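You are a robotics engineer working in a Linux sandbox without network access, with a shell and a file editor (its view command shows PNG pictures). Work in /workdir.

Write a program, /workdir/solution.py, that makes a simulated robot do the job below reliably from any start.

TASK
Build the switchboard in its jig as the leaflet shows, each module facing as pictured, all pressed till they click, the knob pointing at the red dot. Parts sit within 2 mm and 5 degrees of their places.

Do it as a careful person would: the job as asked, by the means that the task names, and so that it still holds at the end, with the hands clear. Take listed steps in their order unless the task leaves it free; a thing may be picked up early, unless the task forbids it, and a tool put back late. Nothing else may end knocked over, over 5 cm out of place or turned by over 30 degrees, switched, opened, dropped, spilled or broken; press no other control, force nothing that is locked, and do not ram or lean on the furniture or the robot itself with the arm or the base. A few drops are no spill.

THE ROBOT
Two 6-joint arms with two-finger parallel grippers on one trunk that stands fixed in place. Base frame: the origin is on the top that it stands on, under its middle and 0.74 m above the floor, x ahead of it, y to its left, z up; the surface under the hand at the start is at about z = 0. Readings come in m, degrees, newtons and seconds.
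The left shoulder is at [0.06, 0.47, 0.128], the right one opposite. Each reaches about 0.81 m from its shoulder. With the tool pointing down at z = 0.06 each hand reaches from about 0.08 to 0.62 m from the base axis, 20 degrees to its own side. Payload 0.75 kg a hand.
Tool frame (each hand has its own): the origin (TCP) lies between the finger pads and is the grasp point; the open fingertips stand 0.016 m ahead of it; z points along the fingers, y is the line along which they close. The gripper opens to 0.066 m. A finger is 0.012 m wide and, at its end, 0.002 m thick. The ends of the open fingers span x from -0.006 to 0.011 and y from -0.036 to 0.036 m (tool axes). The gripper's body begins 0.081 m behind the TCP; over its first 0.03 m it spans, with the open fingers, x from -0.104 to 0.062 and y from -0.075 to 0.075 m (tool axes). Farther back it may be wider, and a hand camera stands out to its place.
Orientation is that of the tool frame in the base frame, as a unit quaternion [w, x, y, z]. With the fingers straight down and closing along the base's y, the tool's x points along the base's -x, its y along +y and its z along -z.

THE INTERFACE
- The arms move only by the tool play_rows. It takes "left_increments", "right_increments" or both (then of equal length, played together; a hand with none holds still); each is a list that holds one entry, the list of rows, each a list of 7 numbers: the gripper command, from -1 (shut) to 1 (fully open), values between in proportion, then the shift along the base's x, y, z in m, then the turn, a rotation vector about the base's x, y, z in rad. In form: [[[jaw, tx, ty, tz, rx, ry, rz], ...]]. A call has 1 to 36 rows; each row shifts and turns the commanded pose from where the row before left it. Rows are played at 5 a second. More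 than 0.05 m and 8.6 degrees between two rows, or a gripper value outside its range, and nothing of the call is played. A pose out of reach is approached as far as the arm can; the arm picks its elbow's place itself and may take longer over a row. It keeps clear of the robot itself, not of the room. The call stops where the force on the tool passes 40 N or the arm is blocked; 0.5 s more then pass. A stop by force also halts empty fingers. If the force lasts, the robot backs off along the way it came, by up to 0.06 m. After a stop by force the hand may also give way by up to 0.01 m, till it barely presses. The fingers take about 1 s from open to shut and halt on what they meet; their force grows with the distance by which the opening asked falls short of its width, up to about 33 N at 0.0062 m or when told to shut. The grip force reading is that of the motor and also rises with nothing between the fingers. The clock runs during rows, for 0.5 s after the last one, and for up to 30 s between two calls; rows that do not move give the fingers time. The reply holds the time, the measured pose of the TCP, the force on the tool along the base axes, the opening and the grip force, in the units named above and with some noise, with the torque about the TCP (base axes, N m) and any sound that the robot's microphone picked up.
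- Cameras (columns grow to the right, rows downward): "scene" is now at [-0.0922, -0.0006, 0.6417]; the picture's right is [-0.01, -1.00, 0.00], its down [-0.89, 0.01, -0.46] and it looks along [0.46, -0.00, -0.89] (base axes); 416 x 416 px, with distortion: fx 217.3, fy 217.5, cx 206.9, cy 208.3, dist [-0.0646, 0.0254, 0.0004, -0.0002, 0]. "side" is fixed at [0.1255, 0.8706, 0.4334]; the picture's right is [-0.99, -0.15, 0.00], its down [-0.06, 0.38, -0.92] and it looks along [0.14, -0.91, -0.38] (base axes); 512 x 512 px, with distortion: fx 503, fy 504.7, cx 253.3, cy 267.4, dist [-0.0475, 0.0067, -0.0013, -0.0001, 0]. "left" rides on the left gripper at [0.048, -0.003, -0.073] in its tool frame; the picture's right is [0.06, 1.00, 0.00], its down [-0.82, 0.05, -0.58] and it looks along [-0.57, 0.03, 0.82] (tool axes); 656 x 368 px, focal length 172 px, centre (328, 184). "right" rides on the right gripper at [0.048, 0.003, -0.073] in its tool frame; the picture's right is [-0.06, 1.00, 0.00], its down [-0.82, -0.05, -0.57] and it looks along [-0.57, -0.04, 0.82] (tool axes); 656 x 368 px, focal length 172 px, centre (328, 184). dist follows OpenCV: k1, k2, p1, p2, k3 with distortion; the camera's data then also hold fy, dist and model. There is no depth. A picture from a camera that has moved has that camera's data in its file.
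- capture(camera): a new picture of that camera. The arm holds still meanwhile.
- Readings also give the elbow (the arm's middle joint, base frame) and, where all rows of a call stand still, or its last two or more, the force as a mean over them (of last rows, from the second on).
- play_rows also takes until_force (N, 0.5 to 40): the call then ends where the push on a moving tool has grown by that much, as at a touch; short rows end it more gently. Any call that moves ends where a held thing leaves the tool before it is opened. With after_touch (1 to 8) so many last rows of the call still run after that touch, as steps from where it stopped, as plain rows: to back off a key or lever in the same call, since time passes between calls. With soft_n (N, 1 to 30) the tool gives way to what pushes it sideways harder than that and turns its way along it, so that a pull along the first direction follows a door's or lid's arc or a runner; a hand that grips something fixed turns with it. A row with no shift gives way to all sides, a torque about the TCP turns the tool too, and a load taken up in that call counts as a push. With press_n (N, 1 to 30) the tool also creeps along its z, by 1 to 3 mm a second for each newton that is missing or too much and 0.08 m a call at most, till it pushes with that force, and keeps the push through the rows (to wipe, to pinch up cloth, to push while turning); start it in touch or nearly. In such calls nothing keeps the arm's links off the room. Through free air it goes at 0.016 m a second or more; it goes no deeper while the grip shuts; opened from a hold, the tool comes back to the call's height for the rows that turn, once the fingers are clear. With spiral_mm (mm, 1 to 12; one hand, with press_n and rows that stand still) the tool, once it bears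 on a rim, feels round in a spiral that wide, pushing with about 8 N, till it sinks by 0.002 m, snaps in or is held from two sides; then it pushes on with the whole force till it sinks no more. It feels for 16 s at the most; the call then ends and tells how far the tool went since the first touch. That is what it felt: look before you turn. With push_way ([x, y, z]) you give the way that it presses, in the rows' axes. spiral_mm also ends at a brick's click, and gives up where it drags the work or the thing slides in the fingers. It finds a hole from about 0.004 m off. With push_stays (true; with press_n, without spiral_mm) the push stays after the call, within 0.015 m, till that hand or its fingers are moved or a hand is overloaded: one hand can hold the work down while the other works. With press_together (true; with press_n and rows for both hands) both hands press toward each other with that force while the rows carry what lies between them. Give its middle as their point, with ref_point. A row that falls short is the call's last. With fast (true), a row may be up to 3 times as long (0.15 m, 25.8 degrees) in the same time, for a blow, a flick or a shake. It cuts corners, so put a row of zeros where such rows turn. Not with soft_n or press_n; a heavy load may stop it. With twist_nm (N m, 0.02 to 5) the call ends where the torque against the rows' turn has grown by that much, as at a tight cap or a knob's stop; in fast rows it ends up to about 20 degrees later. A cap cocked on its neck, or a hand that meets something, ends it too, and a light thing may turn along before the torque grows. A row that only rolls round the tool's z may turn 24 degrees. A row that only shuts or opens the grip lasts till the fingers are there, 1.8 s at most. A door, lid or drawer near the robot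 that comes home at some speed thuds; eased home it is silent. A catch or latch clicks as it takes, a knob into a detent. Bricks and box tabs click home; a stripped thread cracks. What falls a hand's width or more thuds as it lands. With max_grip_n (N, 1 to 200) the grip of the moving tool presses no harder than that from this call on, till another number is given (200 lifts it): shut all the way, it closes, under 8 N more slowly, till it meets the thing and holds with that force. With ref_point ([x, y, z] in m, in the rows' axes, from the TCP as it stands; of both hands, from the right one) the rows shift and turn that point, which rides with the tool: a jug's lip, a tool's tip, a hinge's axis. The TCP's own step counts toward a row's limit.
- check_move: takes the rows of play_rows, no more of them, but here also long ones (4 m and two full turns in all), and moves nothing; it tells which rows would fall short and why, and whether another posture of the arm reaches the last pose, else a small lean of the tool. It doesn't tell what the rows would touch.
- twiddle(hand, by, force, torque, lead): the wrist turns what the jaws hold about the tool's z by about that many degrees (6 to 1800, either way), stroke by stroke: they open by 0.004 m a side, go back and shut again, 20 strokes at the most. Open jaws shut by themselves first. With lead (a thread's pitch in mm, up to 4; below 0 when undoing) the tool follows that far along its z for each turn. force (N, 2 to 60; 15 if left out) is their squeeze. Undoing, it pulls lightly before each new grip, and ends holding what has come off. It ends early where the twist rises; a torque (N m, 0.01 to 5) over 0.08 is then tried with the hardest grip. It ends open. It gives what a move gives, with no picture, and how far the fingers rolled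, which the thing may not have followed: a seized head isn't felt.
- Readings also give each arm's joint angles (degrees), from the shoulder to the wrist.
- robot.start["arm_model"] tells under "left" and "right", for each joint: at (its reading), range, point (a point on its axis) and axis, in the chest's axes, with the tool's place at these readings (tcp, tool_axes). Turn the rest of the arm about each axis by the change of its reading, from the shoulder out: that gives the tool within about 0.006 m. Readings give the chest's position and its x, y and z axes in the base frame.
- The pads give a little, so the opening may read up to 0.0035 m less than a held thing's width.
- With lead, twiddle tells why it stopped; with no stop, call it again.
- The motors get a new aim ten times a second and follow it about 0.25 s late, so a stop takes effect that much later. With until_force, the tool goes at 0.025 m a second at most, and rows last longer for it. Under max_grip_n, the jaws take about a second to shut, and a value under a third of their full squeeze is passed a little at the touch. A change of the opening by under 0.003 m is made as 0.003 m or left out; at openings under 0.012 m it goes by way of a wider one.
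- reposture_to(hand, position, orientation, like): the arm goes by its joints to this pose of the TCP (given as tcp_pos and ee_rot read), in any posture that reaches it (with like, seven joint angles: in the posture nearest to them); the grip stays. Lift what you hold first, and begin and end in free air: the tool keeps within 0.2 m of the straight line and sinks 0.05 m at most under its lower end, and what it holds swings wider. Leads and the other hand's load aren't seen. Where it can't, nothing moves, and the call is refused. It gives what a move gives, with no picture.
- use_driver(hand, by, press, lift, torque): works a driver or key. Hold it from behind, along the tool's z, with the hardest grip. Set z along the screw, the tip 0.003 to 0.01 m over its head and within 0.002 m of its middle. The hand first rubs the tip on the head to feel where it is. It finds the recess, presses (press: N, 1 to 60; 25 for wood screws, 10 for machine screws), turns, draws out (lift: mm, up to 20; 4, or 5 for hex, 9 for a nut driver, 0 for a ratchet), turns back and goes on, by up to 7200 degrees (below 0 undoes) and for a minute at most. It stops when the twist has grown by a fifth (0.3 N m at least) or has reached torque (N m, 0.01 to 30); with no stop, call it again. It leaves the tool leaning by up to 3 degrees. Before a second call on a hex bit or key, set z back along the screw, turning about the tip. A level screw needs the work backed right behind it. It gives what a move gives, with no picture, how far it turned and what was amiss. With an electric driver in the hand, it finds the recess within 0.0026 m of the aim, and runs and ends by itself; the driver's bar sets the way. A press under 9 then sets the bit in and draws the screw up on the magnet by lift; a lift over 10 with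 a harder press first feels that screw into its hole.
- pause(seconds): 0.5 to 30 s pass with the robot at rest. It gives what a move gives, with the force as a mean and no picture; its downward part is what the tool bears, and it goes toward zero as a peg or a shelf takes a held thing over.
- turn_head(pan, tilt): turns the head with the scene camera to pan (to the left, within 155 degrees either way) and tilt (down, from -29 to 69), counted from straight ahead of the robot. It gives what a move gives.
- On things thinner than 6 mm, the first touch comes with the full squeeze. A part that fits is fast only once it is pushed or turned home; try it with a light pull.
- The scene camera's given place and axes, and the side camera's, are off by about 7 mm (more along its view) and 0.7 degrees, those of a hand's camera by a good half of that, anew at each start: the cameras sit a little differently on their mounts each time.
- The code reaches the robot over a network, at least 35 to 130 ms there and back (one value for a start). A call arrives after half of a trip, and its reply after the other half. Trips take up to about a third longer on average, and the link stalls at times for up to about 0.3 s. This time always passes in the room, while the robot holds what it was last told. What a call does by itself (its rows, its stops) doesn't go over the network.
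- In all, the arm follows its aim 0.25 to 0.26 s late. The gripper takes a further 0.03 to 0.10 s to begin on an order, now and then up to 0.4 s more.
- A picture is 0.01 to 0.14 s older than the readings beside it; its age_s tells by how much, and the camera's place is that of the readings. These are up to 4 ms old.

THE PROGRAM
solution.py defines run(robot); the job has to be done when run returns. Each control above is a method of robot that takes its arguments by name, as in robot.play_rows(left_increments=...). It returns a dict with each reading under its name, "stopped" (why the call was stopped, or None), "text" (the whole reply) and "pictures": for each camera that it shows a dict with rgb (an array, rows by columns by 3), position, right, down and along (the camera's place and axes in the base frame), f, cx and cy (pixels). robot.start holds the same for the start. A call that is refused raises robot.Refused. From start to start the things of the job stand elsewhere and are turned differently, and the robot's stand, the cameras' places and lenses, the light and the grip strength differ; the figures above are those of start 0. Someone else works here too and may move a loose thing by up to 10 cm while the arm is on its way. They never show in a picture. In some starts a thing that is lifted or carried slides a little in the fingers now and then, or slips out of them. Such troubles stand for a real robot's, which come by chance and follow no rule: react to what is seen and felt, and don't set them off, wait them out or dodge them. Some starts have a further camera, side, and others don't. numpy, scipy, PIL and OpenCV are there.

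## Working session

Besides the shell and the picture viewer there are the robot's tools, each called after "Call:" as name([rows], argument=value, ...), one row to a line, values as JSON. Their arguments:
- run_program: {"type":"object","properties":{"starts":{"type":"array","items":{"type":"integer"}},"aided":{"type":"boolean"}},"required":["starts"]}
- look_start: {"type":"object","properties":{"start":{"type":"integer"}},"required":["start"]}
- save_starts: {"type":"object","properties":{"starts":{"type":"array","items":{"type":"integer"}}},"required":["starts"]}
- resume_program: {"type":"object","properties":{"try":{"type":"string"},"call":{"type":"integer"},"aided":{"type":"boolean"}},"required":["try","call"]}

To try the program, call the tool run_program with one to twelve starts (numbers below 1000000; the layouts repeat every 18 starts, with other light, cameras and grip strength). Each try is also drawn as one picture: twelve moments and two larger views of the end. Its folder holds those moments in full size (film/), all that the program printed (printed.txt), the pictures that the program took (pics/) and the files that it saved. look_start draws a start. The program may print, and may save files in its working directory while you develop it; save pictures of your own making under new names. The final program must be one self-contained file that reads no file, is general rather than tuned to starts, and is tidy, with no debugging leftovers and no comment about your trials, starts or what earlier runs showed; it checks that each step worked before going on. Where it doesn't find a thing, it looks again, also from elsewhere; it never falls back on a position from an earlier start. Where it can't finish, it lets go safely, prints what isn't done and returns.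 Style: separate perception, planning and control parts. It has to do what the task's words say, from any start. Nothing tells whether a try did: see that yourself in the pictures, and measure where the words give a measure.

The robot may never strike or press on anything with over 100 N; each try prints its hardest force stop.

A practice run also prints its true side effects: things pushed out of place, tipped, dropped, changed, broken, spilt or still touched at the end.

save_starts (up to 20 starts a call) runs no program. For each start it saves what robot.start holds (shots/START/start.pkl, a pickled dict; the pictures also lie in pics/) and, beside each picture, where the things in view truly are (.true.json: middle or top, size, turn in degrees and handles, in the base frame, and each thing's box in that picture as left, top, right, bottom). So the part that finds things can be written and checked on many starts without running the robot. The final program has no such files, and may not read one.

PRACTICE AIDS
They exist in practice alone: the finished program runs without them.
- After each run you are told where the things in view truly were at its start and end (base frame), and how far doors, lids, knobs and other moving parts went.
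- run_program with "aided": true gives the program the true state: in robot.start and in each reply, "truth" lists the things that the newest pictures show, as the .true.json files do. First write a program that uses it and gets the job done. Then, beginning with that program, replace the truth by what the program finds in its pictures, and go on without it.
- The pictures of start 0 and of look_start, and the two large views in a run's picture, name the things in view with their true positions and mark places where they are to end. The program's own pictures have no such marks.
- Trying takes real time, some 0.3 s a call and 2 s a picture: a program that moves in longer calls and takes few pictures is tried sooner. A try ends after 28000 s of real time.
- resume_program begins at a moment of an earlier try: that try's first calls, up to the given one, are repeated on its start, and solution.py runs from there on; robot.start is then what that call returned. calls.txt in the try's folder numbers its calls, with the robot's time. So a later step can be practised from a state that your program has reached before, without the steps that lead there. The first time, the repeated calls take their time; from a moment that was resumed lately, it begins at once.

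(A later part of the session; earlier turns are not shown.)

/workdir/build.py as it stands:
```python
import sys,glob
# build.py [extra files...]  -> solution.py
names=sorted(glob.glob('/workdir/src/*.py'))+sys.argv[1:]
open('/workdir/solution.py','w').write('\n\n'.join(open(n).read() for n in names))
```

```bash
cd /workdir; cat src/b_shape.py src/d_vision.py
```

```text
# ======================================================================================
# Shapes: things are sets of painted convex prisms
# ======================================================================================

# A paint's colour; its tint (see View.tints) facing up and in shade; how far these tints stray.
PAINTS = {
    "table": ((58, 100, 80), (0.04, 0.01, -0.05), (0.04, 0.01, -0.05), (0.14, 0.06, 0.30)),
    "white": ((185, 190, 186), (0.40, 0.13, 1.00), (0.35, 0.10, 0.50), (0.10, 0.06, 0.30)),
    "dark": ((40, 42, 48), (0.34, 0.18, -0.50), (0.22, 0.08, -1.20), (0.13, 0.08, 0.30)),
    "red": ((135, 35, 35), (1.60, 0.10, -0.10), (1.50, 0.03, -0.70), (0.35, 0.15, 0.45)),
    "grey": ((108, 116, 126), (0.36, 0.20, 0.30), (0.10, 0.11, -0.80), (0.08, 0.05, 0.30)),
    "cream": ((200, 192, 150), (0.48, -0.06, 0.70), (0.32, -0.20, -0.40), (0.08, 0.06, 0.25)),
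    "wood": ((140, 108, 62), (0.64, -0.24, 0.15), (0.73, -0.55, -0.50), (0.10, 0.14, 0.30)),
    "blue": ((42, 68, 120), (0.18, 0.47, 0.05), (0.30, 0.35, -0.80), (0.14, 0.10, 0.30)),
    "finger": ((12, 13, 13), (0.30, 0.10, -1.30), (0.30, 0.10, -1.30), (0.20, 0.10, 0.40)),
}
PAINT_INDEX = {name: index for index, name in enumerate(PAINTS)}
PAINT_COLOURS, LIT_TINTS, SHADED_TINTS, TINT_SPREADS = (np.array(column) for column in zip(*PAINTS.values()))
TABLE, WHITE, RED = (PAINT_INDEX[name] for name in ("table", "white", "red"))
TABLE_HUE, MOST_COLOUR_CAST = np.array([-0.48, -0.17]), np.array([0.16, 0.08, 0.6])


class Prism:
    """A convex solid between two outlines (anticlockwise, in mm) at heights zs, with round edges."""

    def __init__(self, lower, upper, zs, paint, fillet=0.0, frame=np.eye(4)):
        count = len(lower)
        rings = [np.c_[outline, np.full(count, z)] for outline, z in zip((lower, upper), zs)]
        self.corners = carry(frame, np.vstack(rings) * MM)
        self.paint = PAINT_INDEX[paint]
        self.fillet = fillet * MM
        sides = [(i, (i + 1) % count) for i in range(count)]
        self.faces = [[i, j, j + count, i + count] for i, j in sides]
        self.faces += [list(range(count))[::-1], list(range(count, 2 * count))]
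        first = self.corners[[face[:3] for face in self.faces]]
        self.normals = unit(np.cross(first[:, 1] - first[:, 0], first[:, 2] - first[:, 1]))
        self.offsets = np.sum(self.normals * first[:, 0], axis=1)
        self.edges = []
        for i, j in sides:
            self.edges += [(i, j, i, count), (i + count, j + count, i, count + 1), (j, j + count, i, j)]

    def placed(self, frame):
        other = copy(self)
        other.corners, other.normals = carry(frame, self.corners), self.normals @ frame[:3, :3].T
        other.offsets = self.offsets + other.normals @ frame[:3, 3]
        return other

    def distance(self, points):
        """About how far outside an array of points lies; negative inside."""
        beyond = points @ self.normals.T - self.offsets
        return np.linalg.norm(np.maximum(beyond, 0), axis=-1) + np.minimum(beyond.max(axis=-1), 0)

    def hides(self, eye, points, margin):
        """Which points the prism, grown by a margin, covers as seen from the eye."""
        slope = (points - eye) @ self.normals.T
        reach = (self.offsets + margin - self.normals @ eye) / np.where(slope == 0, 1e-12, slope)
        return np.where(slope < 0, reach, 0).max(axis=-1) < np.where(slope < 0, np.inf, reach).min(axis=-1)


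def rectangle(xs, ys):
    (x0, x1), (y0, y1) = sorted(xs), sorted(ys)
    return [(x0, y0), (x1, y0), (x1, y1), (x0, y1)]


def box(xs, ys, zs, paint, fillet=0.0, frame=np.eye(4)):
    return Prism(rectangle(xs, ys), rectangle(xs, ys), zs, paint, fillet, frame)


def disc(centre, diameter, zs, paint, sides=10, fillet=0.0):
    angles = np.arange(sides) * 2 * np.pi / sides
    radius = diameter / 2 / np.cos(np.pi / sides)
    outline = np.c_[np.cos(angles), np.sin(angles)] * radius + centre
    return Prism(outline, outline, zs, paint, fillet)


def span(size):
    return -size / 2, size / 2


def beam(start, end, width):
    """A square bar of a width in mm between two points."""
    along = unit(np.subtract(end, start))
    across = unit(np.cross(along, X if abs(along[0]) < 0.9 else Y))
    frame = pose(start, np.c_[across, np.cross(along, across), along])
    return box(span(width), span(width), (0, length(np.subtract(end, start)) / MM), "dark", frame=frame)


class Shape:
    """Prisms joined into one rigid thing, with points sampled along all their edges."""

    def __init__(self, prisms, spacing=2.0):
        self.prisms = prisms
        self.normals = np.vstack([prism.normals for prism in prisms])
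        self.offsets = np.concatenate([prism.offsets for prism in prisms])
        self.first_face = np.cumsum([0] + [len(prism.normals) for prism in prisms])[:-1]
        self.face_paint = np.concatenate([np.full(len(p.normals), p.paint) for p in prisms])
        self.corners = np.vstack([prism.corners for prism in prisms])
        self.centre, self.half = (self.corners.min(0) + self.corners.max(0)) / 2, np.ptp(self.corners, axis=0) / 2
        self.radius = np.linalg.norm(self.corners - self.centre, axis=1).max()
        self.hull = box(*np.c_[self.corners.min(0), self.corners.max(0)] / MM, "dark")
        samples = []
        for prism in prisms:
            for i, j, left, right in prism.edges:
                edge = prism.corners[j] - prism.corners[i]
                if length(edge) < 0.4 * MM:
                    continue
                count = max(1, round(length(edge) / (spacing * MM)))
                for share in (np.arange(count) + 0.5) / count:
                    samples.append(np.r_[prism.corners[i] + share * edge, unit(edge),
                                         prism.normals[left], prism.normals[right], prism.fillet])
        self.points, self.tangents, self.left, self.right, self.fillets = np.split(
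            np.array(samples), [3, 6, 9, 12], axis=1)

    def keep_edges(self, wanted):
        self.points, self.tangents, self.left, self.right, self.fillets = (
            column[wanted] for column in (self.points, self.tangents, self.left, self.right, self.fillets))

    def cast(self, origin, rays):
        """For unit rays from one origin: the distance to the shape (inf: a miss), the face hit."""
        distance, face = np.full(len(rays), np.inf), np.zeros(len(rays), int)
        towards = self.centre - origin
        near = np.flatnonzero(towards @ towards - (rays @ towards) ** 2 < self.radius ** 2)
        if len(near) == 0:
            return distance, face
        slope = rays[near] @ self.normals.T
        slope[np.abs(slope) < 1e-12] = 1e-12
        reach = (self.offsets - self.normals @ origin) / slope
        entering = np.where(slope < 0, reach, -np.inf)
        enter = np.maximum.reduceat(entering, self.first_face, axis=1)
        leave = np.minimum.reduceat(np.where(slope > 0, reach, np.inf), self.first_face, axis=1)
        distance[near] = np.where((enter < leave) & (enter > 0), enter, np.inf).min(axis=1)
        face[near] = np.argmax(entering == distance[near, None], axis=1)
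        return distance, face

    def edge_points(self, eye):
        """Where the edge samples appear from the eye, allowing for the rounding; which face it."""
        sight = eye - self.points
        left_seen = np.sum(self.left * sight, axis=1) > 0
        right_seen = np.sum(self.right * sight, axis=1) > 0
        outward = unit(self.left + self.right)
        grazing = unit(np.cross(self.tangents, sight))
        grazing *= np.sign(np.sum(grazing * outward, axis=1, keepdims=True))
        bulge = np.where((left_seen & right_seen)[:, None], outward, grazing)
        inset = outward / np.sum(outward * self.left, axis=1, keepdims=True)
        return self.points + self.fillets * (bulge - inset), left_seen | right_seen
# ======================================================================================
# Perception: cameras and the fitting of shapes to the edges in a picture
# ======================================================================================

class View:
    """A picture with the pose (x right, y down, z along) and the lens of its camera."""

    def __init__(self, picture, frame=None):
        self.rgb = np.asarray(picture["rgb"], np.float32)
        axes = np.array([picture["right"], picture["down"], picture["along"]], float).T
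        stated = pose(picture["position"], Rotation.from_matrix(axes).as_matrix())
        self.frame = stated if frame is None else frame
        self.focal = np.array([picture["f"], picture.get("fy", picture["f"])], float)
        self.middle = np.array([picture["cx"], picture["cy"]], float) - 0.5
        self.distortion = np.array(picture.get("dist", np.zeros(5)), float)
        self.hidden = np.zeros(self.rgb.shape[:2], np.uint8)
        self.eye = self.frame[:3, 3]

    @cached_property
    def tints(self):
        """Red and blue against green, and brightness, as logarithms relative to the green table."""
        image = np.log(cv2.GaussianBlur(self.rgb, (0, 0), 0.6) + 8)
        hue, brightness = image[..., [0, 2]] - image[..., [1]], image.mean(axis=2)
        table_hue = TABLE_HUE
        for tolerance in (0.22, 0.15):
            table = (np.linalg.norm(hue - table_hue, axis=2) < tolerance) & (self.hidden == 0) & (brightness > 3.3)
            table_hue = np.median(hue[table], axis=0) if table.any() else table_hue
        usual = np.median(brightness[table] if table.any() else brightness)
        total, weight = (cv2.GaussianBlur(np.float32(table * layer), (0, 0), 15) for layer in (brightness, 1))
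        return np.float32(np.dstack([hue - table_hue, brightness - (total + 0.02 * usual) / (weight + 0.02)]))

    def project(self, points):
        local = (np.asarray(points) - self.eye) @ self.frame[:3, :3]
        flat = local[..., :2] / np.maximum(local[..., 2:], 1e-4)
        if self.distortion.any():
            k1, k2, p1, p2, k3 = self.distortion
            x, y = flat[..., 0], flat[..., 1]
            r2 = np.minimum(x * x + y * y, 4.0)
            gain = 1 + r2 * (k1 + r2 * (k2 + r2 * k3))
            flat = np.stack([x * gain + 2 * p1 * x * y + p2 * (r2 + 2 * x * x),
                             y * gain + 2 * p2 * x * y + p1 * (r2 + 2 * y * y)], axis=-1)
        return flat * self.focal + self.middle

    def rays(self, pixels):
        flat = (np.asarray(pixels, float).reshape(-1, 2) - self.middle) / self.focal
        if self.distortion.any():
            flat = cv2.undistortPoints(flat[:, None], np.eye(3), self.distortion)[:, 0]
        return unit(np.c_[flat, np.ones(len(flat))]) @ self.frame[:3, :3].T

    def sample(self, pixels, image=None):
        """Colours at an array of pixel positions whose last axis is (column, row)."""
        image = self.rgb if image is None else image
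        where = pixels.reshape(len(pixels), -1, 2).astype(np.float32)
        values = cv2.remap(image, where, None, cv2.INTER_LINEAR, borderMode=cv2.BORDER_REPLICATE)
        return values.reshape(pixels.shape[:-1] + image.shape[2:])

    def tints_at(self, points):
        """The tints seen at an array of points, and which of the points are in sight."""
        pixels = self.project(points)
        return self.sample(pixels, self.tints), self.shows(pixels)

    def shows(self, pixels, margin=2):
        """Which pixel positions lie in the picture and are not hidden by the fingers."""
        rows, columns = self.hidden.shape
        u, v = np.round(pixels[..., 0]), np.round(pixels[..., 1])
        inside = (u >= margin) & (u < columns - margin) & (v >= margin) & (v < rows - margin)
        u, v = np.clip(u, 0, columns - 1).astype(int), np.clip(v, 0, rows - 1).astype(int)
        return inside & (self.hidden[v, u] == 0)


def shade(normal_z):
    """How bright a face looks under light from above, by the upward part of its normal."""
    return 0.58 + 0.42 * np.clip(normal_z, -0.3, 1)


def trace(eye, rays, things):
    """Distance, paint and upward part of the normal of what the rays meet; a miss is the table."""
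    distance = np.full(len(rays), np.inf)
    paint, upward = np.full(len(rays), TABLE), np.ones(len(rays))
    for shape, frame in things:
        reach, face = shape.cast(carry(inverse(frame), eye), rays @ frame[:3, :3])
        nearer = reach < distance
        distance[nearer] = reach[nearer]
        paint[nearer] = shape.face_paint[face[nearer]]
        upward[nearer] = shape.normals[face[nearer]] @ frame[2, :3]
    return distance, paint, upward


class Outline:
    """The edge samples of a shape that a view should show as clean steps in colour.

    Where shade may turn a step round, and all over a shape in the hand's shadow, any step will do.
    """

    def __init__(self, view, shape, frame, others=(), shadowed=False):
        points, facing = shape.edge_points(carry(inverse(frame), view.eye))
        pixels = view.project(carry(frame, points))
        index = np.flatnonzero(facing & view.shows(pixels))
        self.index, self.points, self.tangents = index, points[index], shape.tangents[index]
        if len(index) == 0:
            return
        pixels, across = self.in_picture(view, frame)
        offsets = np.array([-1.8, -0.7, 0.0, 0.7, 1.8])
        probes = pixels[:, None] + offsets[:, None] * across[:, None]
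        distance, paint, upward = trace(view.eye, view.rays(probes), [(shape, frame), *others])
        colour = (PAINT_COLOURS[paint] * shade(upward)[:, None]).reshape(len(index), len(offsets), 3)
        behind = distance.reshape(len(index), -1) - np.linalg.norm(carry(frame, self.points) - view.eye, axis=1)[:, None]
        in_sight = behind[:, 2] > -1.0 * MM - 2 * shape.fillets[index, 0]
        paint = paint.reshape(len(index), -1)
        if shadowed:
            paint[behind > 8 * MM], colour[behind > 8 * MM] = TABLE, PAINT_COLOURS[TABLE]
        self.contrast = colour[:, -1] - colour[:, 0]
        dimmed = colour * np.where(upward > 0.6, 1, 0.4).reshape(len(index), -1, 1)
        either_way = shadowed | (np.sum(unit(self.contrast) * unit(dimmed[:, -1] - dimmed[:, 0]), axis=1) < 0.3)
        step = np.linalg.norm(self.contrast, axis=1)
        mixed = (np.linalg.norm(colour[:, 0] - colour[:, 1], axis=1)
                 + np.linalg.norm(colour[:, 3] - colour[:, 4], axis=1))
        keep = in_sight & (step > 20) & (mixed < 0.6 * step)
        keep &= view.shows(probes).all(axis=1)
        self.certainty = (np.minimum(step / 80, 1) * np.where(paint[:, 0] == paint[:, -1], 0.3, 1))[keep]
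        self.index, self.points = self.index[keep], self.points[keep]
        self.tangents, self.contrast, self.either_way = self.tangents[keep], self.contrast[keep], either_way[keep]

    def __len__(self):
        return len(self.points)

    def in_picture(self, view, frame):
        """The samples' pixel positions and the directions across their edges."""
        pixels = view.project(carry(frame, self.points))
        along = unit(view.project(carry(frame, self.points + 0.2 * MM * self.tangents)) - pixels)
        return pixels, np.c_[-along[:, 1], along[:, 0]]

    def search(self, view, frame, reach):
        """How far across each sample the picture's matching edge lies, and how clear it is."""
        pixels, across = self.in_picture(view, frame)
        steps = np.arange(-reach - 1.5, reach + 1.51, 0.5)
        along = np.c_[across[:, 1], -across[:, 0]]
        line = pixels[:, None] + steps[:, None] * across[:, None]
        colours = sum(view.sample(line + side * along[:, None]) for side in (-1, 0, 1)) / 3
        change = colours[:, 4:] + colours[:, 3:-1] - colours[:, 1:-3] - colours[:, :-4]
        steps = steps[2:-2]
        alike = np.maximum(np.sum(unit(change) * unit(self.contrast)[:, None], axis=2), self.either_way[:, None])
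        response = np.linalg.norm(change, axis=2) * alike ** 2 * view.shows(line[:, 2:-2], margin=0)
        expected = np.minimum(np.linalg.norm(self.contrast, axis=1), np.where(self.either_way, 60, np.inf))
        is_peak = (response[:, 1:-1] >= response[:, :-2]) & (response[:, 1:-1] > response[:, 2:])
        clarity = response[:, 1:-1] / (response[:, 1:-1] + 0.3 * expected[:, None] + 4)
        merit = is_peak * clarity * np.exp(-0.5 * (steps[1:-1] / reach) ** 2)
        best, rows = merit.argmax(axis=1), np.arange(len(pixels))
        before, at, after = (response[rows, best + k] for k in range(3))
        fraction = 0.5 * (before - after) / np.minimum(before - 2 * at + after, -1e-6)
        offset = steps[best + 1] + 0.5 * np.clip(fraction, -0.5, 0.5)
        return offset, np.where(merit[rows, best] > 0, clarity[rows, best], 0.0)

    def slopes(self, view, frame):
        """How each sample moves across its edge, in pixels, with a shift and turn of the shape."""
        pixels, across = self.in_picture(view, frame)
        world = carry(frame, self.points)
        by_shift = np.stack([np.sum((view.project(world + 1e-5 * axis) - pixels) * across, axis=1)
                             for axis in np.eye(3)], axis=1) / 1e-5
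        return np.c_[by_shift, np.cross(world - frame[:3, 3], by_shift)]


class Fit:
    """A fitted pose, its information matrix and the share of the outline that agrees with it."""

    def __init__(self, frame, information=np.zeros((6, 6)), agreement=0.0, count=0):
        self.frame, self.information, self.agreement, self.count = frame, information, agreement, count
        self.evidence = count * (agreement - 0.4)


def fit_edges(view, shape, guess, doubt, others=(), reaches=(8, 5, 3, 2), shadowed=False):
    """Moves the shape from the guess, within its doubt (a covariance), onto the picture's edges."""
    frame, prior = guess, np.linalg.inv(doubt)
    fit = Fit(guess)
    for reach in reaches:
        outline = Outline(view, shape, frame, others, shadowed)
        if len(outline) < 8:
            return Fit(guess)
        for _ in range(2):
            offset, clarity = outline.search(view, frame, reach)
            slopes = outline.slopes(view, frame)
            back, step = difference(guess, frame), np.zeros(6)
            worth = clarity ** 2 / 0.4 ** 2 * min(1.0, 60 / len(outline))
            for scale in np.geomspace(reach, max(0.5, reach / 4), 5):
                weight = worth / (1 + ((offset - slopes @ step) / scale) ** 2) ** 2
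                information = slopes.T @ (weight[:, None] * slopes)
                step = np.linalg.solve(information + prior, slopes.T @ (weight * offset) + prior @ back)
            frame = moved(frame, step)
        agrees = (np.abs(offset - slopes @ step) < 0.9) & (clarity > 0.35)
        fit = Fit(frame, information, float(np.average(agrees, weights=outline.certainty)), outline.certainty.sum())
    return fit


def spread(shift, tilt, yaw=None, height=None):
    """The covariance of a pose from its standard deviations."""
    yaw, height = tilt if yaw is None else yaw, shift if height is None else height
    return np.diag(np.square([shift, shift, height, tilt, tilt, yaw]))


def hide_fingers(view, tool, opening):
    """Marks the pixels behind the fingers of the hand that carries the camera."""
    for prism in finger_prisms(opening) + knuckle_prisms(opening):
        corners = np.clip(view.project(carry(tool, prism.corners)), -5000, 5000)
        cv2.fillConvexPoly(view.hidden, cv2.convexHull(np.round(corners).astype(np.int32)), 1)
    view.hidden = cv2.dilate(view.hidden, np.ones((5, 5), np.uint8))


def find_mount(picture, stated_mount, opening):
    """Where a hand camera truly sits in its tool frame, judged by the outline of the fingers."""
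    view = View(picture, stated_mount)
    fingers = Shape(finger_prisms(opening), 1.5)
    fingers.keep_edges(fingers.points[:, 2] > np.where(fingers.points[:, 0] < 0, -22, -12) * MM)
    fits = [fit_edges(view, fingers, pose((x * MM, y * MM, 0)), spread(6 * MM, 0.15 * DEG), reaches=(10, 7, 4, 2))
            for x in (0, -4, 4) for y in (0, -4, 4)]
    best = max(fits, key=lambda fit: fit.agreement)
    return inverse(best.frame) @ stated_mount, best.agreement
```

```bash
cd /workdir; cat src/e_search.py src/e_track.py src/f_chain.py
```

```text
# ======================================================================================
# Perception: searching a picture for things by their paints
# ======================================================================================

class Part:
    """A thing on the bench: its kind, its pose and how well its last picture bore them out."""

    def __init__(self, kind, frame, score=0.0):
        self.kind, self.frame, self.score = kind, frame, score

    @property
    def shape(self):
        return SHAPES[self.kind]

    @property
    def middle(self):
        return carry(self.frame, self.shape.centre)

    @property
    def solid(self):
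        return self.shape, self.frame

    @property
    def hull(self):
        return self.shape.hull.placed(self.frame)


def expected_tints(paint, lit):
    return np.where(np.asarray(lit)[..., None], LIT_TINTS[paint], SHADED_TINTS[paint])


def likeness(tints, paint, lit):
    """From 0 to 1, how well tints suit a paint; paint and lit may be arrays like the tints."""
    return 1 / (1 + (np.sum(((tints - expected_tints(paint, lit)) / TINT_SPREADS[paint]) ** 2, axis=-1) / 5) ** 2)


def greenness(tints):
    """From 0 to 1, how surely tints are those of the table, whose sheen varies."""
    return np.clip((0.24 - tints[..., 0]) / 0.1, 0, 1) * np.clip((0.25 - tints[..., 1]) / 0.1, 0, 1)


def lattice(low, high, cell, height):
    """Points on a level plane, rows along x and columns along y."""
    xs, ys = (np.arange(a, b, cell) for a, b in zip(low, high))
    return np.stack(np.broadcast_arrays(xs[:, None], ys, height), axis=-1)


def paints_seen(view, points, things):
    """The paint that some things show towards each point of a lattice, and whether it faces up."""
    _, paint, upward = trace(view.eye, unit(points.reshape(-1, 3) - view.eye), things)
    return paint.reshape(points.shape[:2]), upward.reshape(points.shape[:2]) > 0.6


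def sweep(view, kind, frames, reach, cell, others=()):
    """Slides a kind from each of these poses by up to reach in x and y; the best fits come first.

    What the table or the other things account for is no evidence for it.
    """
    shape = SHAPES[kind]
    corners = np.array([carry(frame, shape.corners) for frame in frames]).reshape(-1, 3)
    height = np.percentile(corners[:, 2], 70)
    cast = view.eye + (corners - view.eye) * (height - view.eye[2]) / np.minimum(corners[:, 2:] - view.eye[2], -0.02)
    steps, rim = int(reach / cell) + 1, 3
    pad = (steps + rim) * cell
    points = lattice(cast.min(0)[:2] - pad, cast.max(0)[:2] + pad, cell, height)
    tints, seen = view.tints_at(points)
    behind, upward = paints_seen(view, points, others)
    known = (behind != TABLE) * np.maximum(likeness(tints, behind, upward), likeness(tints, behind, ~upward))
    strange = np.float32(seen * (1 - np.where(behind == TABLE, greenness(tints), known)))
    layers, found = {}, []
    for frame in frames:
        paint, upward = paints_seen(view, points[steps:-steps, steps:-steps], [(shape, frame)])
        covered = np.uint8(paint != TABLE)
        around = cv2.dilate(covered, np.ones((2 * rim + 1,) * 2)) - cv2.dilate(covered, np.ones((3, 3)))
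        score = -0.5 * cv2.matchTemplate(strange, np.float32(around), cv2.TM_CCORR)
        code = (2 * paint + upward) * covered
        for key in np.unique(code[code > 0]):
            if key not in layers:
                layers[key] = np.float32(seen * ((2 - 1.2 * known) * likeness(tints, key // 2, key % 2 == 1) - 0.8))
            score += cv2.matchTemplate(layers[key], np.float32(code == key), cv2.TM_CCORR)
        best = np.unravel_index(score.argmax(), score.shape)
        found.append(Part(kind, shifted(frame, np.r_[np.subtract(best, steps) * cell, 0]), score[best] * cell ** 2))
    return sorted(found, key=lambda part: -part.score)


def paint_score(view, part, others=()):
    """The pixels that bear a part out less those against it, and how many it should cover."""
    corners = view.project(carry(part.frame, part.shape.corners))
    low, high = np.clip([corners.min(0), corners.max(0) + 1], 0, view.hidden.shape[::-1]).astype(int)
    stride = 1 + int(np.prod(high - low) > 20000)
    pixels = np.stack(np.meshgrid(*(np.arange(a, b, stride) for a, b in zip(low, high))), axis=-1).reshape(-1, 2)
    pixels = pixels[view.shows(pixels)]
    if len(pixels) == 0:
        return 0.0, 0
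    rays = view.rays(pixels)
    distance, paint, upward = trace(view.eye, rays, [part.solid])
    own = distance < trace(view.eye, rays, others)[0]
    if not own.any():
        return 0.0, 0
    tints, paint, lit = view.tints[pixels[own, 1], pixels[own, 0]], paint[own], upward[own] > 0.6
    cast = np.median(tints - expected_tints(paint, lit), axis=0)
    tints = tints - np.clip(cast, -0.5 * MOST_COLOUR_CAST, MOST_COLOUR_CAST)
    match = np.maximum(likeness(tints, paint, lit), 0.9 * likeness(tints, paint, ~lit))
    if (paint == WHITE).any():
        redness = np.clip((tints[:, 0] - np.median(tints[paint == WHITE, 0]) - 0.08) / 0.15, 0, 1)
        match = np.where(paint == RED, 1.7 * redness - 0.2, np.where(paint == WHITE, match - redness ** 2, match))
    return float(np.sum(2 * match - 1)) * stride ** 2, int(own.sum()) * stride ** 2


def shows_face(view, part):
    return part.frame[:3, 2] @ unit(view.eye - part.middle) > 0.4


def shows_whole(view, part):
    return view.shows(view.project(part.hull.corners), margin=6).all()


def read_marks(view, part, others=(), loyalty=0.0):
    """Of the part's lookalikes, the one whose marks the view shows; loyalty is the part's own lead in pixels."""
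    options = [Part(kind, part.frame @ flat_pose(0, 0, 0, angle)) for kind, angle in lookalikes(part.kind)]
    for option in options:
        same = option.kind == part.kind and np.allclose(option.frame, part.frame)
        option.score = paint_score(view, option, others)[0] + loyalty * same
    return max(options, key=lambda option: option.score)


def judged(view, kind, fit, others):
    """The part of a fit, scored by its edges and its paints."""
    votes, area = paint_score(view, Part(kind, fit.frame), others)
    return Part(kind, fit.frame, fit.agreement + 0.4 * votes / max(area, 1))


def rough_guesses(view, kind, rest, place, reach, tilt=0 * X, others=()):
    """The poses near a place, resting so, in which a kind best matches the paints in a view."""
    big = SHAPES[kind].radius > SMALL
    level = rest in ("upright", "face down")
    yaws = np.arange(0, 181 if level and kind != "knob" else 360, 4 if big else 15) * DEG
    cell = (4 if big else 1.2 if kind == "knob" else 2.5) * MM
    return sweep(view, kind, resting(kind, rest, place, yaws, tilt), reach, cell, others)


def refined(view, guess, doubt, others, reaches):
    """A rough guess with its marks read and its edges fitted, and scored."""
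    part = guess
    for each in (reaches, (4, 3, 2)):
        part = read_marks(view, part, others)
        fit = fit_edges(view, part.shape, part.frame, doubt, others, each)
        part.frame = fit.frame
    return judged(view, part.kind, fit, others) if fit.count > 12 else Part(guess.kind, guess.frame)


def rests_of(kind):
    """The ways in which a kind is laid out, and the others in which it may come to lie."""
    if kind in MODULE_KINDS:
        return ("upright", "left side"), ("near end", "face down")
    return ("upright",), ("face down",) * (kind == "knob")


def recognise(view, kinds, place, reach, others=()):
    """The part of one of these kinds that is best seen resting on the table near a place, or None."""
    best = Part(None, None, 1.02)
    for rests in rests_of(kinds[0]):
        guesses = [guess for kind, rest in product(kinds, rests)
                   for guess in rough_guesses(view, kind, rest, place, reach)[:1 if len(kinds) > 1 else 3]]
        for guess in sorted(guesses, key=lambda part: -part.score)[:6]:
            part = refined(view, guess, spread(4 * MM, 1 * DEG, 10 * DEG, 2 * MM), others, (6, 4, 3))
            if part.score > best.score and abs(part.middle[2] - guess.middle[2]) < 9 * MM:
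                best = part
        if best.score > 1.2:
            break
    return best if best.kind else None


def could_rest(part, others):
    """Whether a part is about in touch with the table or other things, and has sunk into none."""
    points, gaps = carry(part.frame, part.shape.points), []
    for shape, frame in others:
        if shape.radius < SMALL and part.shape.radius < SMALL and shape.hull.placed(frame).distance(part.middle) < -4 * MM:
            return False
        gaps += [prism.placed(frame).distance(points).min() for prism in shape.prisms]
    return abs(min(points[:, 2].min(), *gaps)) < 10 * MM


def recognise_fallen(view, kind, place, reach, others):
    """The part of a kind that is best seen near a place, lying anyhow on or against the other things; or None."""
    tilts = [0 * X] + [side * tilt * DEG for side in (1, -1) for tilt in (25 * X, (12 if kind in LARGE_KINDS else 25) * Y)]
    guesses = [guess for rest, tilt, height in product(sum(rests_of(kind), ()), tilts, (10, 30, 50))
               for guess in rough_guesses(view, kind, rest, place + height * MM * Z, reach, tilt, others)[:2]]
    best = Part(None, None, 0.95)
    for guess in sorted(guesses, key=lambda part: -part.score)[:25]:
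        part = refined(view, guess, spread(8 * MM, 12 * DEG), others, (9, 6, 4, 3))
        if part.score > best.score and could_rest(part, others):
            best = part
    return best if best.kind else None


def find_large(view, kind, middle, reach):
    """The jig, grid or plate in a view from afar, standing on the table, or None."""
    rough = sweep(view, kind, resting(kind, "upright", middle, np.arange(0, 180, 4) * DEG), reach, 5 * MM)[0]
    yaws = yaw_of(rough.frame) + np.arange(-6, 7, 1.5) * DEG
    near = sweep(view, kind, resting(kind, "upright", rough.frame[:3, 3], yaws), 0.03, 2.5 * MM)[0]
    fit = fit_edges(view, near.shape, near.frame, spread(5 * MM, 0.3 * DEG, 3 * DEG, 0.5 * MM), reaches=(3, 2, 2))
    near.frame = flat_pose(*fit.frame[:2, 3], 0, yaw_of(fit.frame))
    return near if fit.agreement > 0.6 and near.score > 0 else None


def find_leaflet(view, jig):
    """The pose of the foot of the leaflet, y pointing away from the jig, which it faces; or None."""
    along = np.linspace(-0.2, 0.2, 15)
    sheet = np.r_[[(x, 0, 0.012) for x in along], [(x, 0, z) for x in (-0.203, 0.203) for z in (0.03, 0.06, 0.1)]]
    table = [(x, -0.012, 0) for x in along] + [(x, y, 0) for x in (-0.224, 0.224) for y in (0, 0.01, 0.02)]
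    points = np.r_[carry(LEAFLET_LEAN, sheet), table]
    shifts = lattice((-0.3, 0.08), (0.3, 0.5), 8 * MM, 0).reshape(-1, 1, 3)
    best, foot = 0.4, None
    for side in (0, np.pi):
        front = jig @ flat_pose(0, 0, 0, side)
        for yaw in np.arange(-18, 19, 3) * DEG:
            tints, seen = view.tints_at(carry(front, points @ turn(Z * yaw).T + shifts))
            green = greenness(tints)
            paper = (1 - green) * np.clip(0.6 + tints[..., 2], 0, 1)
            score = (np.mean((seen * paper)[:, :len(sheet)], axis=1) * np.mean((seen * green)[:, len(sheet):], axis=1))
            if score.max() > best:
                best, foot = score.max(), front @ flat_pose(*shifts[score.argmax(), 0], yaw)
    if foot is None:
        return None
    shape = Shape([box(span(LEAFLET_SIZE[0]), (0, 1), (0, LEAFLET_SIZE[1]), "white", frame=LEAFLET_LEAN)], 5.0)
    shape.keep_edges(shape.points[:, 2] < 0.1)
    fit = fit_edges(view, shape, foot, spread(15 * MM, 0.1 * DEG, 3 * DEG, 0.2 * MM), reaches=(6, 4, 3, 2))
    return fit.frame if fit.agreement > 0.5 else foot


class TopView:
    """A view laid out on the table, less what known prisms cover: where it is bare, what stands on it."""

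    CELL = 3 * MM

    def __init__(self, view, known, low=(-0.25, -0.75), high=(0.75, 0.75)):
        self.points = lattice(low, high, self.CELL, 0.012)
        tints, seen = view.tints_at(self.points)
        self.open = seen.copy()
        for prism in known:
            self.open[self.open] = ~prism.hides(view.eye, self.points[self.open], 6 * MM)
        self.bare = np.float32(seen * greenness(tints))
        patches = cv2.morphologyEx(np.uint8(cv2.blur(self.bare, (5, 5)) > 0.7), cv2.MORPH_OPEN, np.ones((9, 9)))
        self.table = np.zeros_like(patches)
        if patches.any():
            cv2.fillConvexPoly(self.table, cv2.convexHull(cv2.findNonZero(patches)), 1)
        ground = cv2.medianBlur(np.uint8(np.clip(128 + 100 * tints * self.open[..., None], 0, 255)), 35)
        contrast = tints - (ground - 128.0) / 100
        self.light = np.clip(contrast[..., 2] - 0.2, 0, 0.6) * (1 - self.bare) / 0.6
        self.dark = np.clip(contrast[..., 0] / 0.2, 0, 1) * np.clip(0.3 - contrast[..., 2] / 0.4, 0, 1)

    def _mean(self, layer, inner, outer):
        """The mean of a layer over the open ground in a ring round each cell."""
        count = int(outer / self.CELL)
        distance = np.hypot(*np.mgrid[-count:count + 1, -count:count + 1]) * self.CELL
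        ring = np.float32((distance >= inner) & (distance <= outer))
        total, weight = (cv2.filter2D(np.float32(self.open * values), -1, ring) for values in (layer, 1))
        return total / np.maximum(weight, (0.3 if inner else 0.7) * ring.sum())

    def _peaks(self, score, least):
        score = cv2.GaussianBlur(score * self.table, (0, 0), 1.5)
        peaks = np.argwhere((score == cv2.dilate(score, np.ones((19, 19)))) & (score > least))
        return [(float(score[i, j]), self.points[i, j] * (1, 1, 0)) for i, j in peaks]

    def table_places(self, spacing):
        """Evenly spaced places that lie well within the table."""
        inside = cv2.erode(self.table, np.ones((41, 41)), borderValue=0) > 0
        step = round(spacing / self.CELL)
        return self.points[::step, ::step][inside[::step, ::step]] * (1, 1, 0)

    def light_specks(self):
        """Scores and places of what may be modules."""
        return self._peaks(self._mean(self.light, 0, 0.018) * self._mean(self.bare, 0.04, 0.052) ** 2, 0.04)

    def dark_specks(self):
        """Scores and places of what may be the knob."""
        alone = (1 - np.minimum(8 * self._mean(self.light, 0, 0.03), 0.8)) * cv2.erode(self.table, np.ones((13, 13)))
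        return self._peaks(self._mean(self.dark, 0, 0.012) * self._mean(self.bare, 0.021, 0.03) ** 2 * alone, 0.04)
def settled(frame):
    """The pose with its tilt taken out, if it is close to a resting pose."""
    up = frame[:3, :3] @ RESTS[rest_of(frame)][2]
    return pose(frame[:3, 3], turn(np.cross(up, Z)) @ frame[:3, :3]) if up[2] > np.cos(8 * DEG) else frame


def refit(view, part, doubt, reach, others=()):
    """The part as a view shows it within reach of where it was, its marks read anew; or None."""
    sight = unit(part.middle - view.eye)
    across = unit(np.cross(sight, view.frame[:3, 0]))
    best = Part(part.kind, part.frame, 0.6)
    for radius in np.arange(0, reach + 1e-6, 7 * MM):
        for angle in np.linspace(0, 2 * np.pi, 1 + int(radius / (1.2 * MM)), endpoint=False):
            guess = shifted(part.frame, radius * turn(sight * angle) @ across)
            for reaches in [(10, 7, 4, 3, 2)] if radius else [(4, 3, 2), (10, 7, 4, 3, 2)]:
                fit = fit_edges(view, part.shape, guess, doubt, others, reaches)
                if fit.agreement > 0.45:
                    best = max(best, judged(view, part.kind, fit, others), key=lambda each: each.score)
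        if best.score > 0.95:
            break
    if best.frame is part.frame:
        return None
    fit = fit_edges(view, best.shape, best.frame, doubt, others, (3, 2))
    if shows_face(view, best):
        marked = read_marks(view, best, others, loyalty=12)
        marked_fit = fit_edges(view, marked.shape, marked.frame, doubt, others, (3, 2))
        if marked_fit.agreement > fit.agreement - 0.03:
            best, fit = marked, marked_fit
    return Part(best.kind, fit.frame, fit.agreement) if fit.agreement > 0.52 else None


def with_pointer_read(view, part):
    """The part; if it is the knob, twisted to the direction in which the middle line of its pointer is seen to run."""
    if part.kind != "knob":
        return part
    strip = lattice((-3.5 * MM, 2.5 * MM), (3.6 * MM, 10.1 * MM), 0.25 * MM, KNOB_HEIGHT * MM)
    frames = [part.frame @ flat_pose(0, 0, 0, twist * DEG) for twist in range(-40, 41, 4)]
    strips = [view.sample(view.project(carry(frame, strip))).mean(axis=2) for frame in frames]
    best = int(np.argmax([brightness[10:-10].mean() for brightness in strips]))
    darkest, brightest = strips[best].min(axis=0), strips[best].max(axis=0)
    mark = np.maximum(strips[best] - (darkest + brightest) / 2, 1e-6)
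    along, middles = strip[0, :, 1], np.average(strip[..., 0], weights=mark, axis=0)
    line = np.polyfit(along, middles, 1)
    if np.std(middles - np.polyval(line, along)) > 0.15 * MM or np.mean(brightest - darkest) < 12:
        return part
    return Part(part.kind, frames[best] @ flat_pose(0, 0, 0, -np.arctan(line[0])), part.score)


def refit_held(view, part, tool, others=()):
    """The part as a view shows it in the fingers, where it can slide and swing; or None.

    Its distance is hard to see there, so that is kept unless the part has plainly slipped.
    """
    part, pinch = with_pointer_read(view, part), tool @ PINCH
    rotation, lever = pinch[:3, :3], np.cross(part.frame[:3, 3] - pinch[:3, 3], np.eye(3))
    effect = np.block([[rotation, lever @ rotation], [np.zeros((3, 3)), rotation]])
    snug, loose = (effect @ np.diag(np.square(np.r_[shifts * MM, turns * DEG])) @ effect.T
                   for shifts, turns in np.array([[(0.8, 0.5, 0.1), (0.7, 1.2, 0.7)], [(3, 1.5, 3), (2, 4.5, 2)]]))
    best = fit_edges(view, part.shape, part.frame, snug, others, (3, 2, 2), shadowed=True)
    if best.agreement < 0.75 or length(difference(best.frame, part.frame)[:3]) > 1.5 * MM:
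        in_pinch, handicap = inverse(pinch) @ part.frame, 1.15
        slips = product((0, -2.5, 2.5, -6, 6), (0, -4, 4, 8, 12), (0, -8, 8, -18, 18))
        for x, z, swing in sorted(slips, key=length):
            guess = pinch @ pose((x * MM, 0, z * MM), turn(Y * swing * DEG)) @ in_pinch
            fit = fit_edges(view, part.shape, guess, loose, others, (5, 3, 2), shadowed=True)
            if fit.evidence > max(best.evidence, 0) * handicap:
                best, handicap = fit, 1.04
            if best.agreement > 0.85:
                break
    return with_pointer_read(view, Part(part.kind, best.frame, best.agreement)) if best.agreement > 0.52 else None


def find_jig_closely(view, guess, rough):
    """The best fit of the jig in a hand camera's view, from guesses round a pose."""
    doubt = spread(20 * MM, 5 * DEG) if rough else spread(8 * MM, 3 * DEG)
    best = Fit(guess)
    for radius in (0, 15 * MM, 30 * MM):
        for yaw in (0, 6 * DEG, -6 * DEG):
            for angle in np.arange(0, 360, 60 if radius else 360) * DEG:
                step = np.array([radius * np.cos(angle), radius * np.sin(angle), 0, 0, 0, yaw])
                fit = fit_edges(view, SHAPES["jig"], moved(guess, step), doubt, reaches=(12, 8, 5, 3, 2))
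                best = max(best, fit, key=lambda each: each.agreement)
                if best.agreement > 0.88:
                    return best
    return best
# ======================================================================================
# Kinematics: the arms as drawn, and as the hand cameras show them to be
# ======================================================================================

def spin(axis, angles):
    """Rotation matrices about the x, y or z axis (0, 1, 2) for an array of angles."""
    angles = np.asarray(angles, float)
    i, j = (axis + 1) % 3, (axis + 2) % 3
    matrices = np.zeros(angles.shape + (3, 3))
    matrices[..., axis, axis] = 1
    matrices[..., i, i] = matrices[..., j, j] = np.cos(angles)
    matrices[..., j, i], matrices[..., i, j] = np.sin(angles), -np.sin(angles)
    return matrices


class Chain:
    """One arm. Its joints: heading, shoulder, elbow, forearm roll, wrist pitch and wrist roll."""

    def __init__(self, start, side):
        model = start["arm_model"][side]
        points = np.array(model["point"] + [model["tcp"]]) + start["chest position"]
        self.shoulder = points[1]
        self.upper, self.fore, self.hand = (length(points[j] - points[i]) for i, j in ((1, 3), (3, 5), (5, 7)))
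        outward, inward = 62, 75.6
        self.lowest = np.array([-(inward if side == "left" else outward), -175, 23, -110, 20, -167]) * DEG
        self.highest = np.array([outward if side == "left" else inward, -13, 158, 110, 119, 167]) * DEG

    def margins(self, joints):
        """How far each joint is from the nearer end of its range; negative beyond it."""
        return np.minimum(joints - self.lowest, self.highest - joints)

    def links(self, joints):
        """The upper arm and the forearm as vectors, and the tool's rotation, for arrays of joints."""
        q = np.moveaxis(joints, -1, 0)
        upper = spin(2, q[0]) @ spin(1, q[1])
        fore = upper @ spin(1, q[2])
        tool = fore @ spin(0, q[3]) @ spin(1, q[4]) @ spin(0, q[5]) @ spin(1, np.pi / 2)
        return self.upper * upper[..., 0], self.fore * fore[..., 0], tool

    def forward(self, joints):
        upper, fore, tool = self.links(joints)
        return pose(self.shoulder + upper + fore + self.hand * tool[..., 2], tool)

    def solve(self, frames):
        """The joints for tool poses, elbow up; a pose out of reach gives a straight elbow."""
        wrist = frames[..., :3, 3] - self.hand * frames[..., :3, 2] - self.shoulder
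        heading = np.arctan2(wrist[..., 1], wrist[..., 0])
        out, up = np.hypot(wrist[..., 0], wrist[..., 1]), wrist[..., 2]
        cosine = (out ** 2 + up ** 2 - self.upper ** 2 - self.fore ** 2) / (2 * self.upper * self.fore)
        elbow = np.arccos(np.clip(cosine, -1, 1))
        shoulder = -np.arctan2(up, out) - np.arctan2(self.fore * np.sin(elbow), self.upper + self.fore * np.cos(elbow))
        rest = spin(1, -shoulder - elbow) @ spin(2, -heading) @ frames[..., :3, :3] @ spin(1, -np.pi / 2)
        return np.stack([heading, shoulder, elbow, np.arctan2(rest[..., 1, 0], -rest[..., 2, 0]),
                         np.arccos(np.clip(rest[..., 0, 0], -1, 1)),
                         np.arctan2(rest[..., 0, 1], rest[..., 0, 2])], axis=-1)

    def tip_slopes(self, joints):
        """How the fingertips shift and turn with each joint."""
        return difference(self.forward(joints + 1e-5 * np.eye(6)) @ PINCH, self.forward(joints) @ PINCH) / 1e-5

    def loads(self, joints):
        """The torque of the arm's weight about each joint, as a share of the most it can be."""
        q = np.moveaxis(joints, -1, 0)
        slope = q[1] + q[2]
        hand = np.cos(slope) * np.cos(q[4]) - np.sin(slope) * np.sin(q[4]) * np.cos(q[3])
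        elbow = 0.85 * np.cos(slope) + 0.15 * hand
        pitch = np.cos(slope) * np.cos(q[4]) * np.cos(q[3]) - np.sin(slope) * np.sin(q[4])
        roll = -np.cos(slope) * np.sin(q[4]) * np.sin(q[3])
        return np.stack([0 * slope, 0.58 * np.cos(q[1]) + 0.42 * elbow, elbow, roll, pitch, 0 * slope], axis=-1)


class ArmModel:
    """Turns an arm's readings into the true pose of its tool, learning from what its camera sees."""

    DOUBT = np.r_[np.full(6, 3 * DEG), np.full(4, 2 * DEG), np.full(6, 8 * MM), np.full(2, 0.5 * DEG)]

    def __init__(self, chain):
        self.chain = chain
        self.errors = np.zeros(len(self.DOUBT))
        self.sightings = []

    @property
    def shoulder(self):
        return self.chain.shoulder + self._parts(self.errors)[2]

    def _parts(self, errors):
        """Zero errors of the joints, their bending under load, the base's and the tool's offset."""
        return errors[:6], np.r_[0, errors[6:10], 0], errors[10:13], pose(errors[13:16], turn([*errors[16:], 0]))

    def tool(self, joints, errors=None):
        zero, bending, base, tip = self._parts(self.errors if errors is None else errors)
        return pose(base) @ self.chain.forward(joints + zero + bending * self.chain.loads(joints)) @ tip

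    def joints(self, tools):
        zero, bending, base, tip = self._parts(self.errors)
        joints = self.chain.solve(pose(-base) @ tools @ inverse(tip)) - zero
        return joints - bending * self.chain.loads(joints - bending * self.chain.loads(joints))

    def learn(self, joints, in_tool, expected, doubt):
        """Takes in that a thing seen at in_tool should stand at expected, within a covariance."""
        self.sightings.append((joints, in_tool, expected, np.linalg.inv(np.linalg.cholesky(doubt))))
        joints, in_tool, expected, whitening = (np.array(column) for column in zip(*self.sightings))

        def misfit(errors):
            return np.einsum("nij,nj->ni", whitening, difference(self.tool(joints, errors) @ in_tool, expected))

        for _ in range(3):
            now = misfit(self.errors)
            trust = np.repeat(1 / (1 + np.sum(now ** 2, axis=1) / 25), 6)
            slopes = np.array([(misfit(self.errors + 1e-3 * step) - now).ravel() / 1e-3
                               for step in np.diag(self.DOUBT)])
            pull = (slopes * trust) @ now.ravel() + self.errors / self.DOUBT
            self.errors -= self.DOUBT * np.linalg.solve((slopes * trust) @ slopes.T + np.eye(len(pull)), pull)
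```

```bash
cd /workdir; python3 -m pyflakes --version 2>&1 | head -1; python3 build.py; awk 'length>120 {print FILENAME":"FNR": "length": "$0}' src/*.py; python3 - <<'E'
import ast,re,collections
s=open('/workdir/solution.py').read(); t=ast.parse(s)
names=collections.Counter(re.findall(r'[A-Za-z_][A-Za-z_0-9]*',s))
defs=set()
for n in ast.walk(t):
    if isinstance(n,(ast.FunctionDef,ast.ClassDef)): defs.add(n.name)
    if isinstance(n,ast.Name) and isinstance(n.ctx,ast.Store): defs.add(n.id)
    if isinstance(n,ast.Attribute) and isinstance(n.ctx,ast.Store): defs.add(n.attr)
    if isinstance(n,ast.arg): defs.add(n.arg)
print('once:',[d for d in defs if names[d]==1])
for f in ast.walk(t):
    if isinstance(f,ast.FunctionDef):
        st={n.id for n in ast.walk(f) if isinstance(n,ast.Name) and isinstance(n.ctx,ast.Store)}|{a.arg for a in f.args.args}
        ld={n.id for n in ast.walk(f) if isinstance(n,ast.Name) and isinstance(n.ctx,ast.Load)}
        u=st-ld-{'_','self'}
        if u: print(f.name,u)
st={n.attr for n in ast.walk(t) if isinstance(n,ast.Attribute) and isinstance(n.ctx,ast.Store)}
ld={n.attr for n in ast.walk(t) if isinstance(n,ast.Attribute) and isinstance(n.ctx,ast.Load)}
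print('attr never read',st-ld)
E
```

```text
python3.13: No module named pyflakes
src/d_vision.py:107: 121:         behind = distance.reshape(len(index), -1) - np.linalg.norm(carry(frame, self.points) - view.eye, axis=1)[:, None]
src/e_search.py:178: 123:         if shape.radius < SMALL and part.shape.radius < SMALL and shape.hull.placed(frame).distance(part.middle) < -4 * MM:
src/e_search.py:186: 123:     tilts = [0 * X] + [side * tilt * DEG for side in (1, -1) for tilt in (25 * X, (12 if kind in LARGE_KINDS else 25) * Y)]
src/g1_planning.py:75: 123:     rows = np.maximum(np.linalg.norm(steps[:, :3], axis=1) / (38 * MM), np.linalg.norm(steps[:, 3:], axis=1) / (7.5 * DEG))
src/g1_planning.py:204: 132:                             for ahead in (0, 0.04, 0.08) for back, up in ((0, 0), (0.03, 0), (0.06, 0), (0.03, 0.04), (0.1, 0.02))])
src/g1_planning.py:231: 124:         return Grasp(pinch @ moved(np.eye(4), slip) @ inverse(PINCH), self.width, self.opening, self.seat_turns, self.rough)
src/g1_planning.py:254: 121:         seeing_past_it = [grasp for grasp in by_dividers if abs(carry(grasp.tool, np.multiply(CAMERA, MM))[1]) > 30 * MM]
src/g1_planning.py:257: 127:                 + [grasp for y in span(GRID_SIZE[1] - rail) for grasp in pinches((PITCH, y, 4.5), along_y, slanted, rail, 36)])
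src/g1_planning.py:262: 122:                 + [grasp for x in span(PLATE_SIZE[0] - end) for grasp in pinches((x, 0, 4.5), along_x, slanted, end, 36)])
src/g1_planning.py:283: 122:             if askew[2, 2] < -0.4 and opening > across + 5 * MM and askew[2, 3] > abs(askew[2, 1]) * opening / 2 + 3 * MM:
src/g1_planning.py:360: 123:             return 3 + self._handling(self.bench.room(room.arm, self.part, at_board=True), grasp, self.part.frame[None])[0]
src/g1_planning.py:467: 129:         return length(offset[:2]) < 3.5 * MM and length(offset[3:]) < 10 * DEG and offset[2] < (self.rim - self.least_depth) * MM
src/g2_bench.py:41: 123:         self.leaflet = [Prism(rectangle(width, (-5, 200)), rectangle(width, (140, 170)), (0, 275), "white", frame=leaflet)]
src/h_arm.py:38: 123:         self.stated_mount = inverse(pose(robot.start[side + "_tcp_pos"], axes)) @ View(robot.start["pictures"][side]).frame
src/h_arm.py:61: 121:         self.joints = self.chain.solve(pose(reply[self.side + "_tcp_pos"], Rotation.from_quat([x, y, z, w]).as_matrix()))
src/i_job.py:79: 125:                 doubt = np.linalg.inv(fit.information + np.linalg.inv(spread(0.05, 20 * DEG))) + spread(0.6 * MM, 0.25 * DEG)
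src/i_job.py:111: 125:         as_thought = seen.kind == part.kind and max(length(change[:3]) / (15 * MM), length(change[3:]) / (12 * DEG)) < leeway
src/i_job.py:152: 121:         if fit.agreement > 0.5 or fit_edges(view, shape, fit.frame, doubt, others, (2,), shadowed=True).agreement > 0.75:
src/i_job.py:179: 127:                 twins = [speck for speck in self.bench.specks if speck.kinds == kinds and length(speck.middle - place) < 0.035]
src/i_job.py:191: 131:             self.bench.specks.append(Speck(carry(self.bench.jig.frame, x * X), tuple(self.bench.missing()), 0.15, MODULE_TOP * MM))
src/i_job.py:210: 129:         speck = max(specks, key=lambda speck: min(speck.score, 0.4) + (speck.score > 1) - 0.3 * length(speck.middle - active[0]))
once: ['wrap', '__len__']
attr never read set()
```

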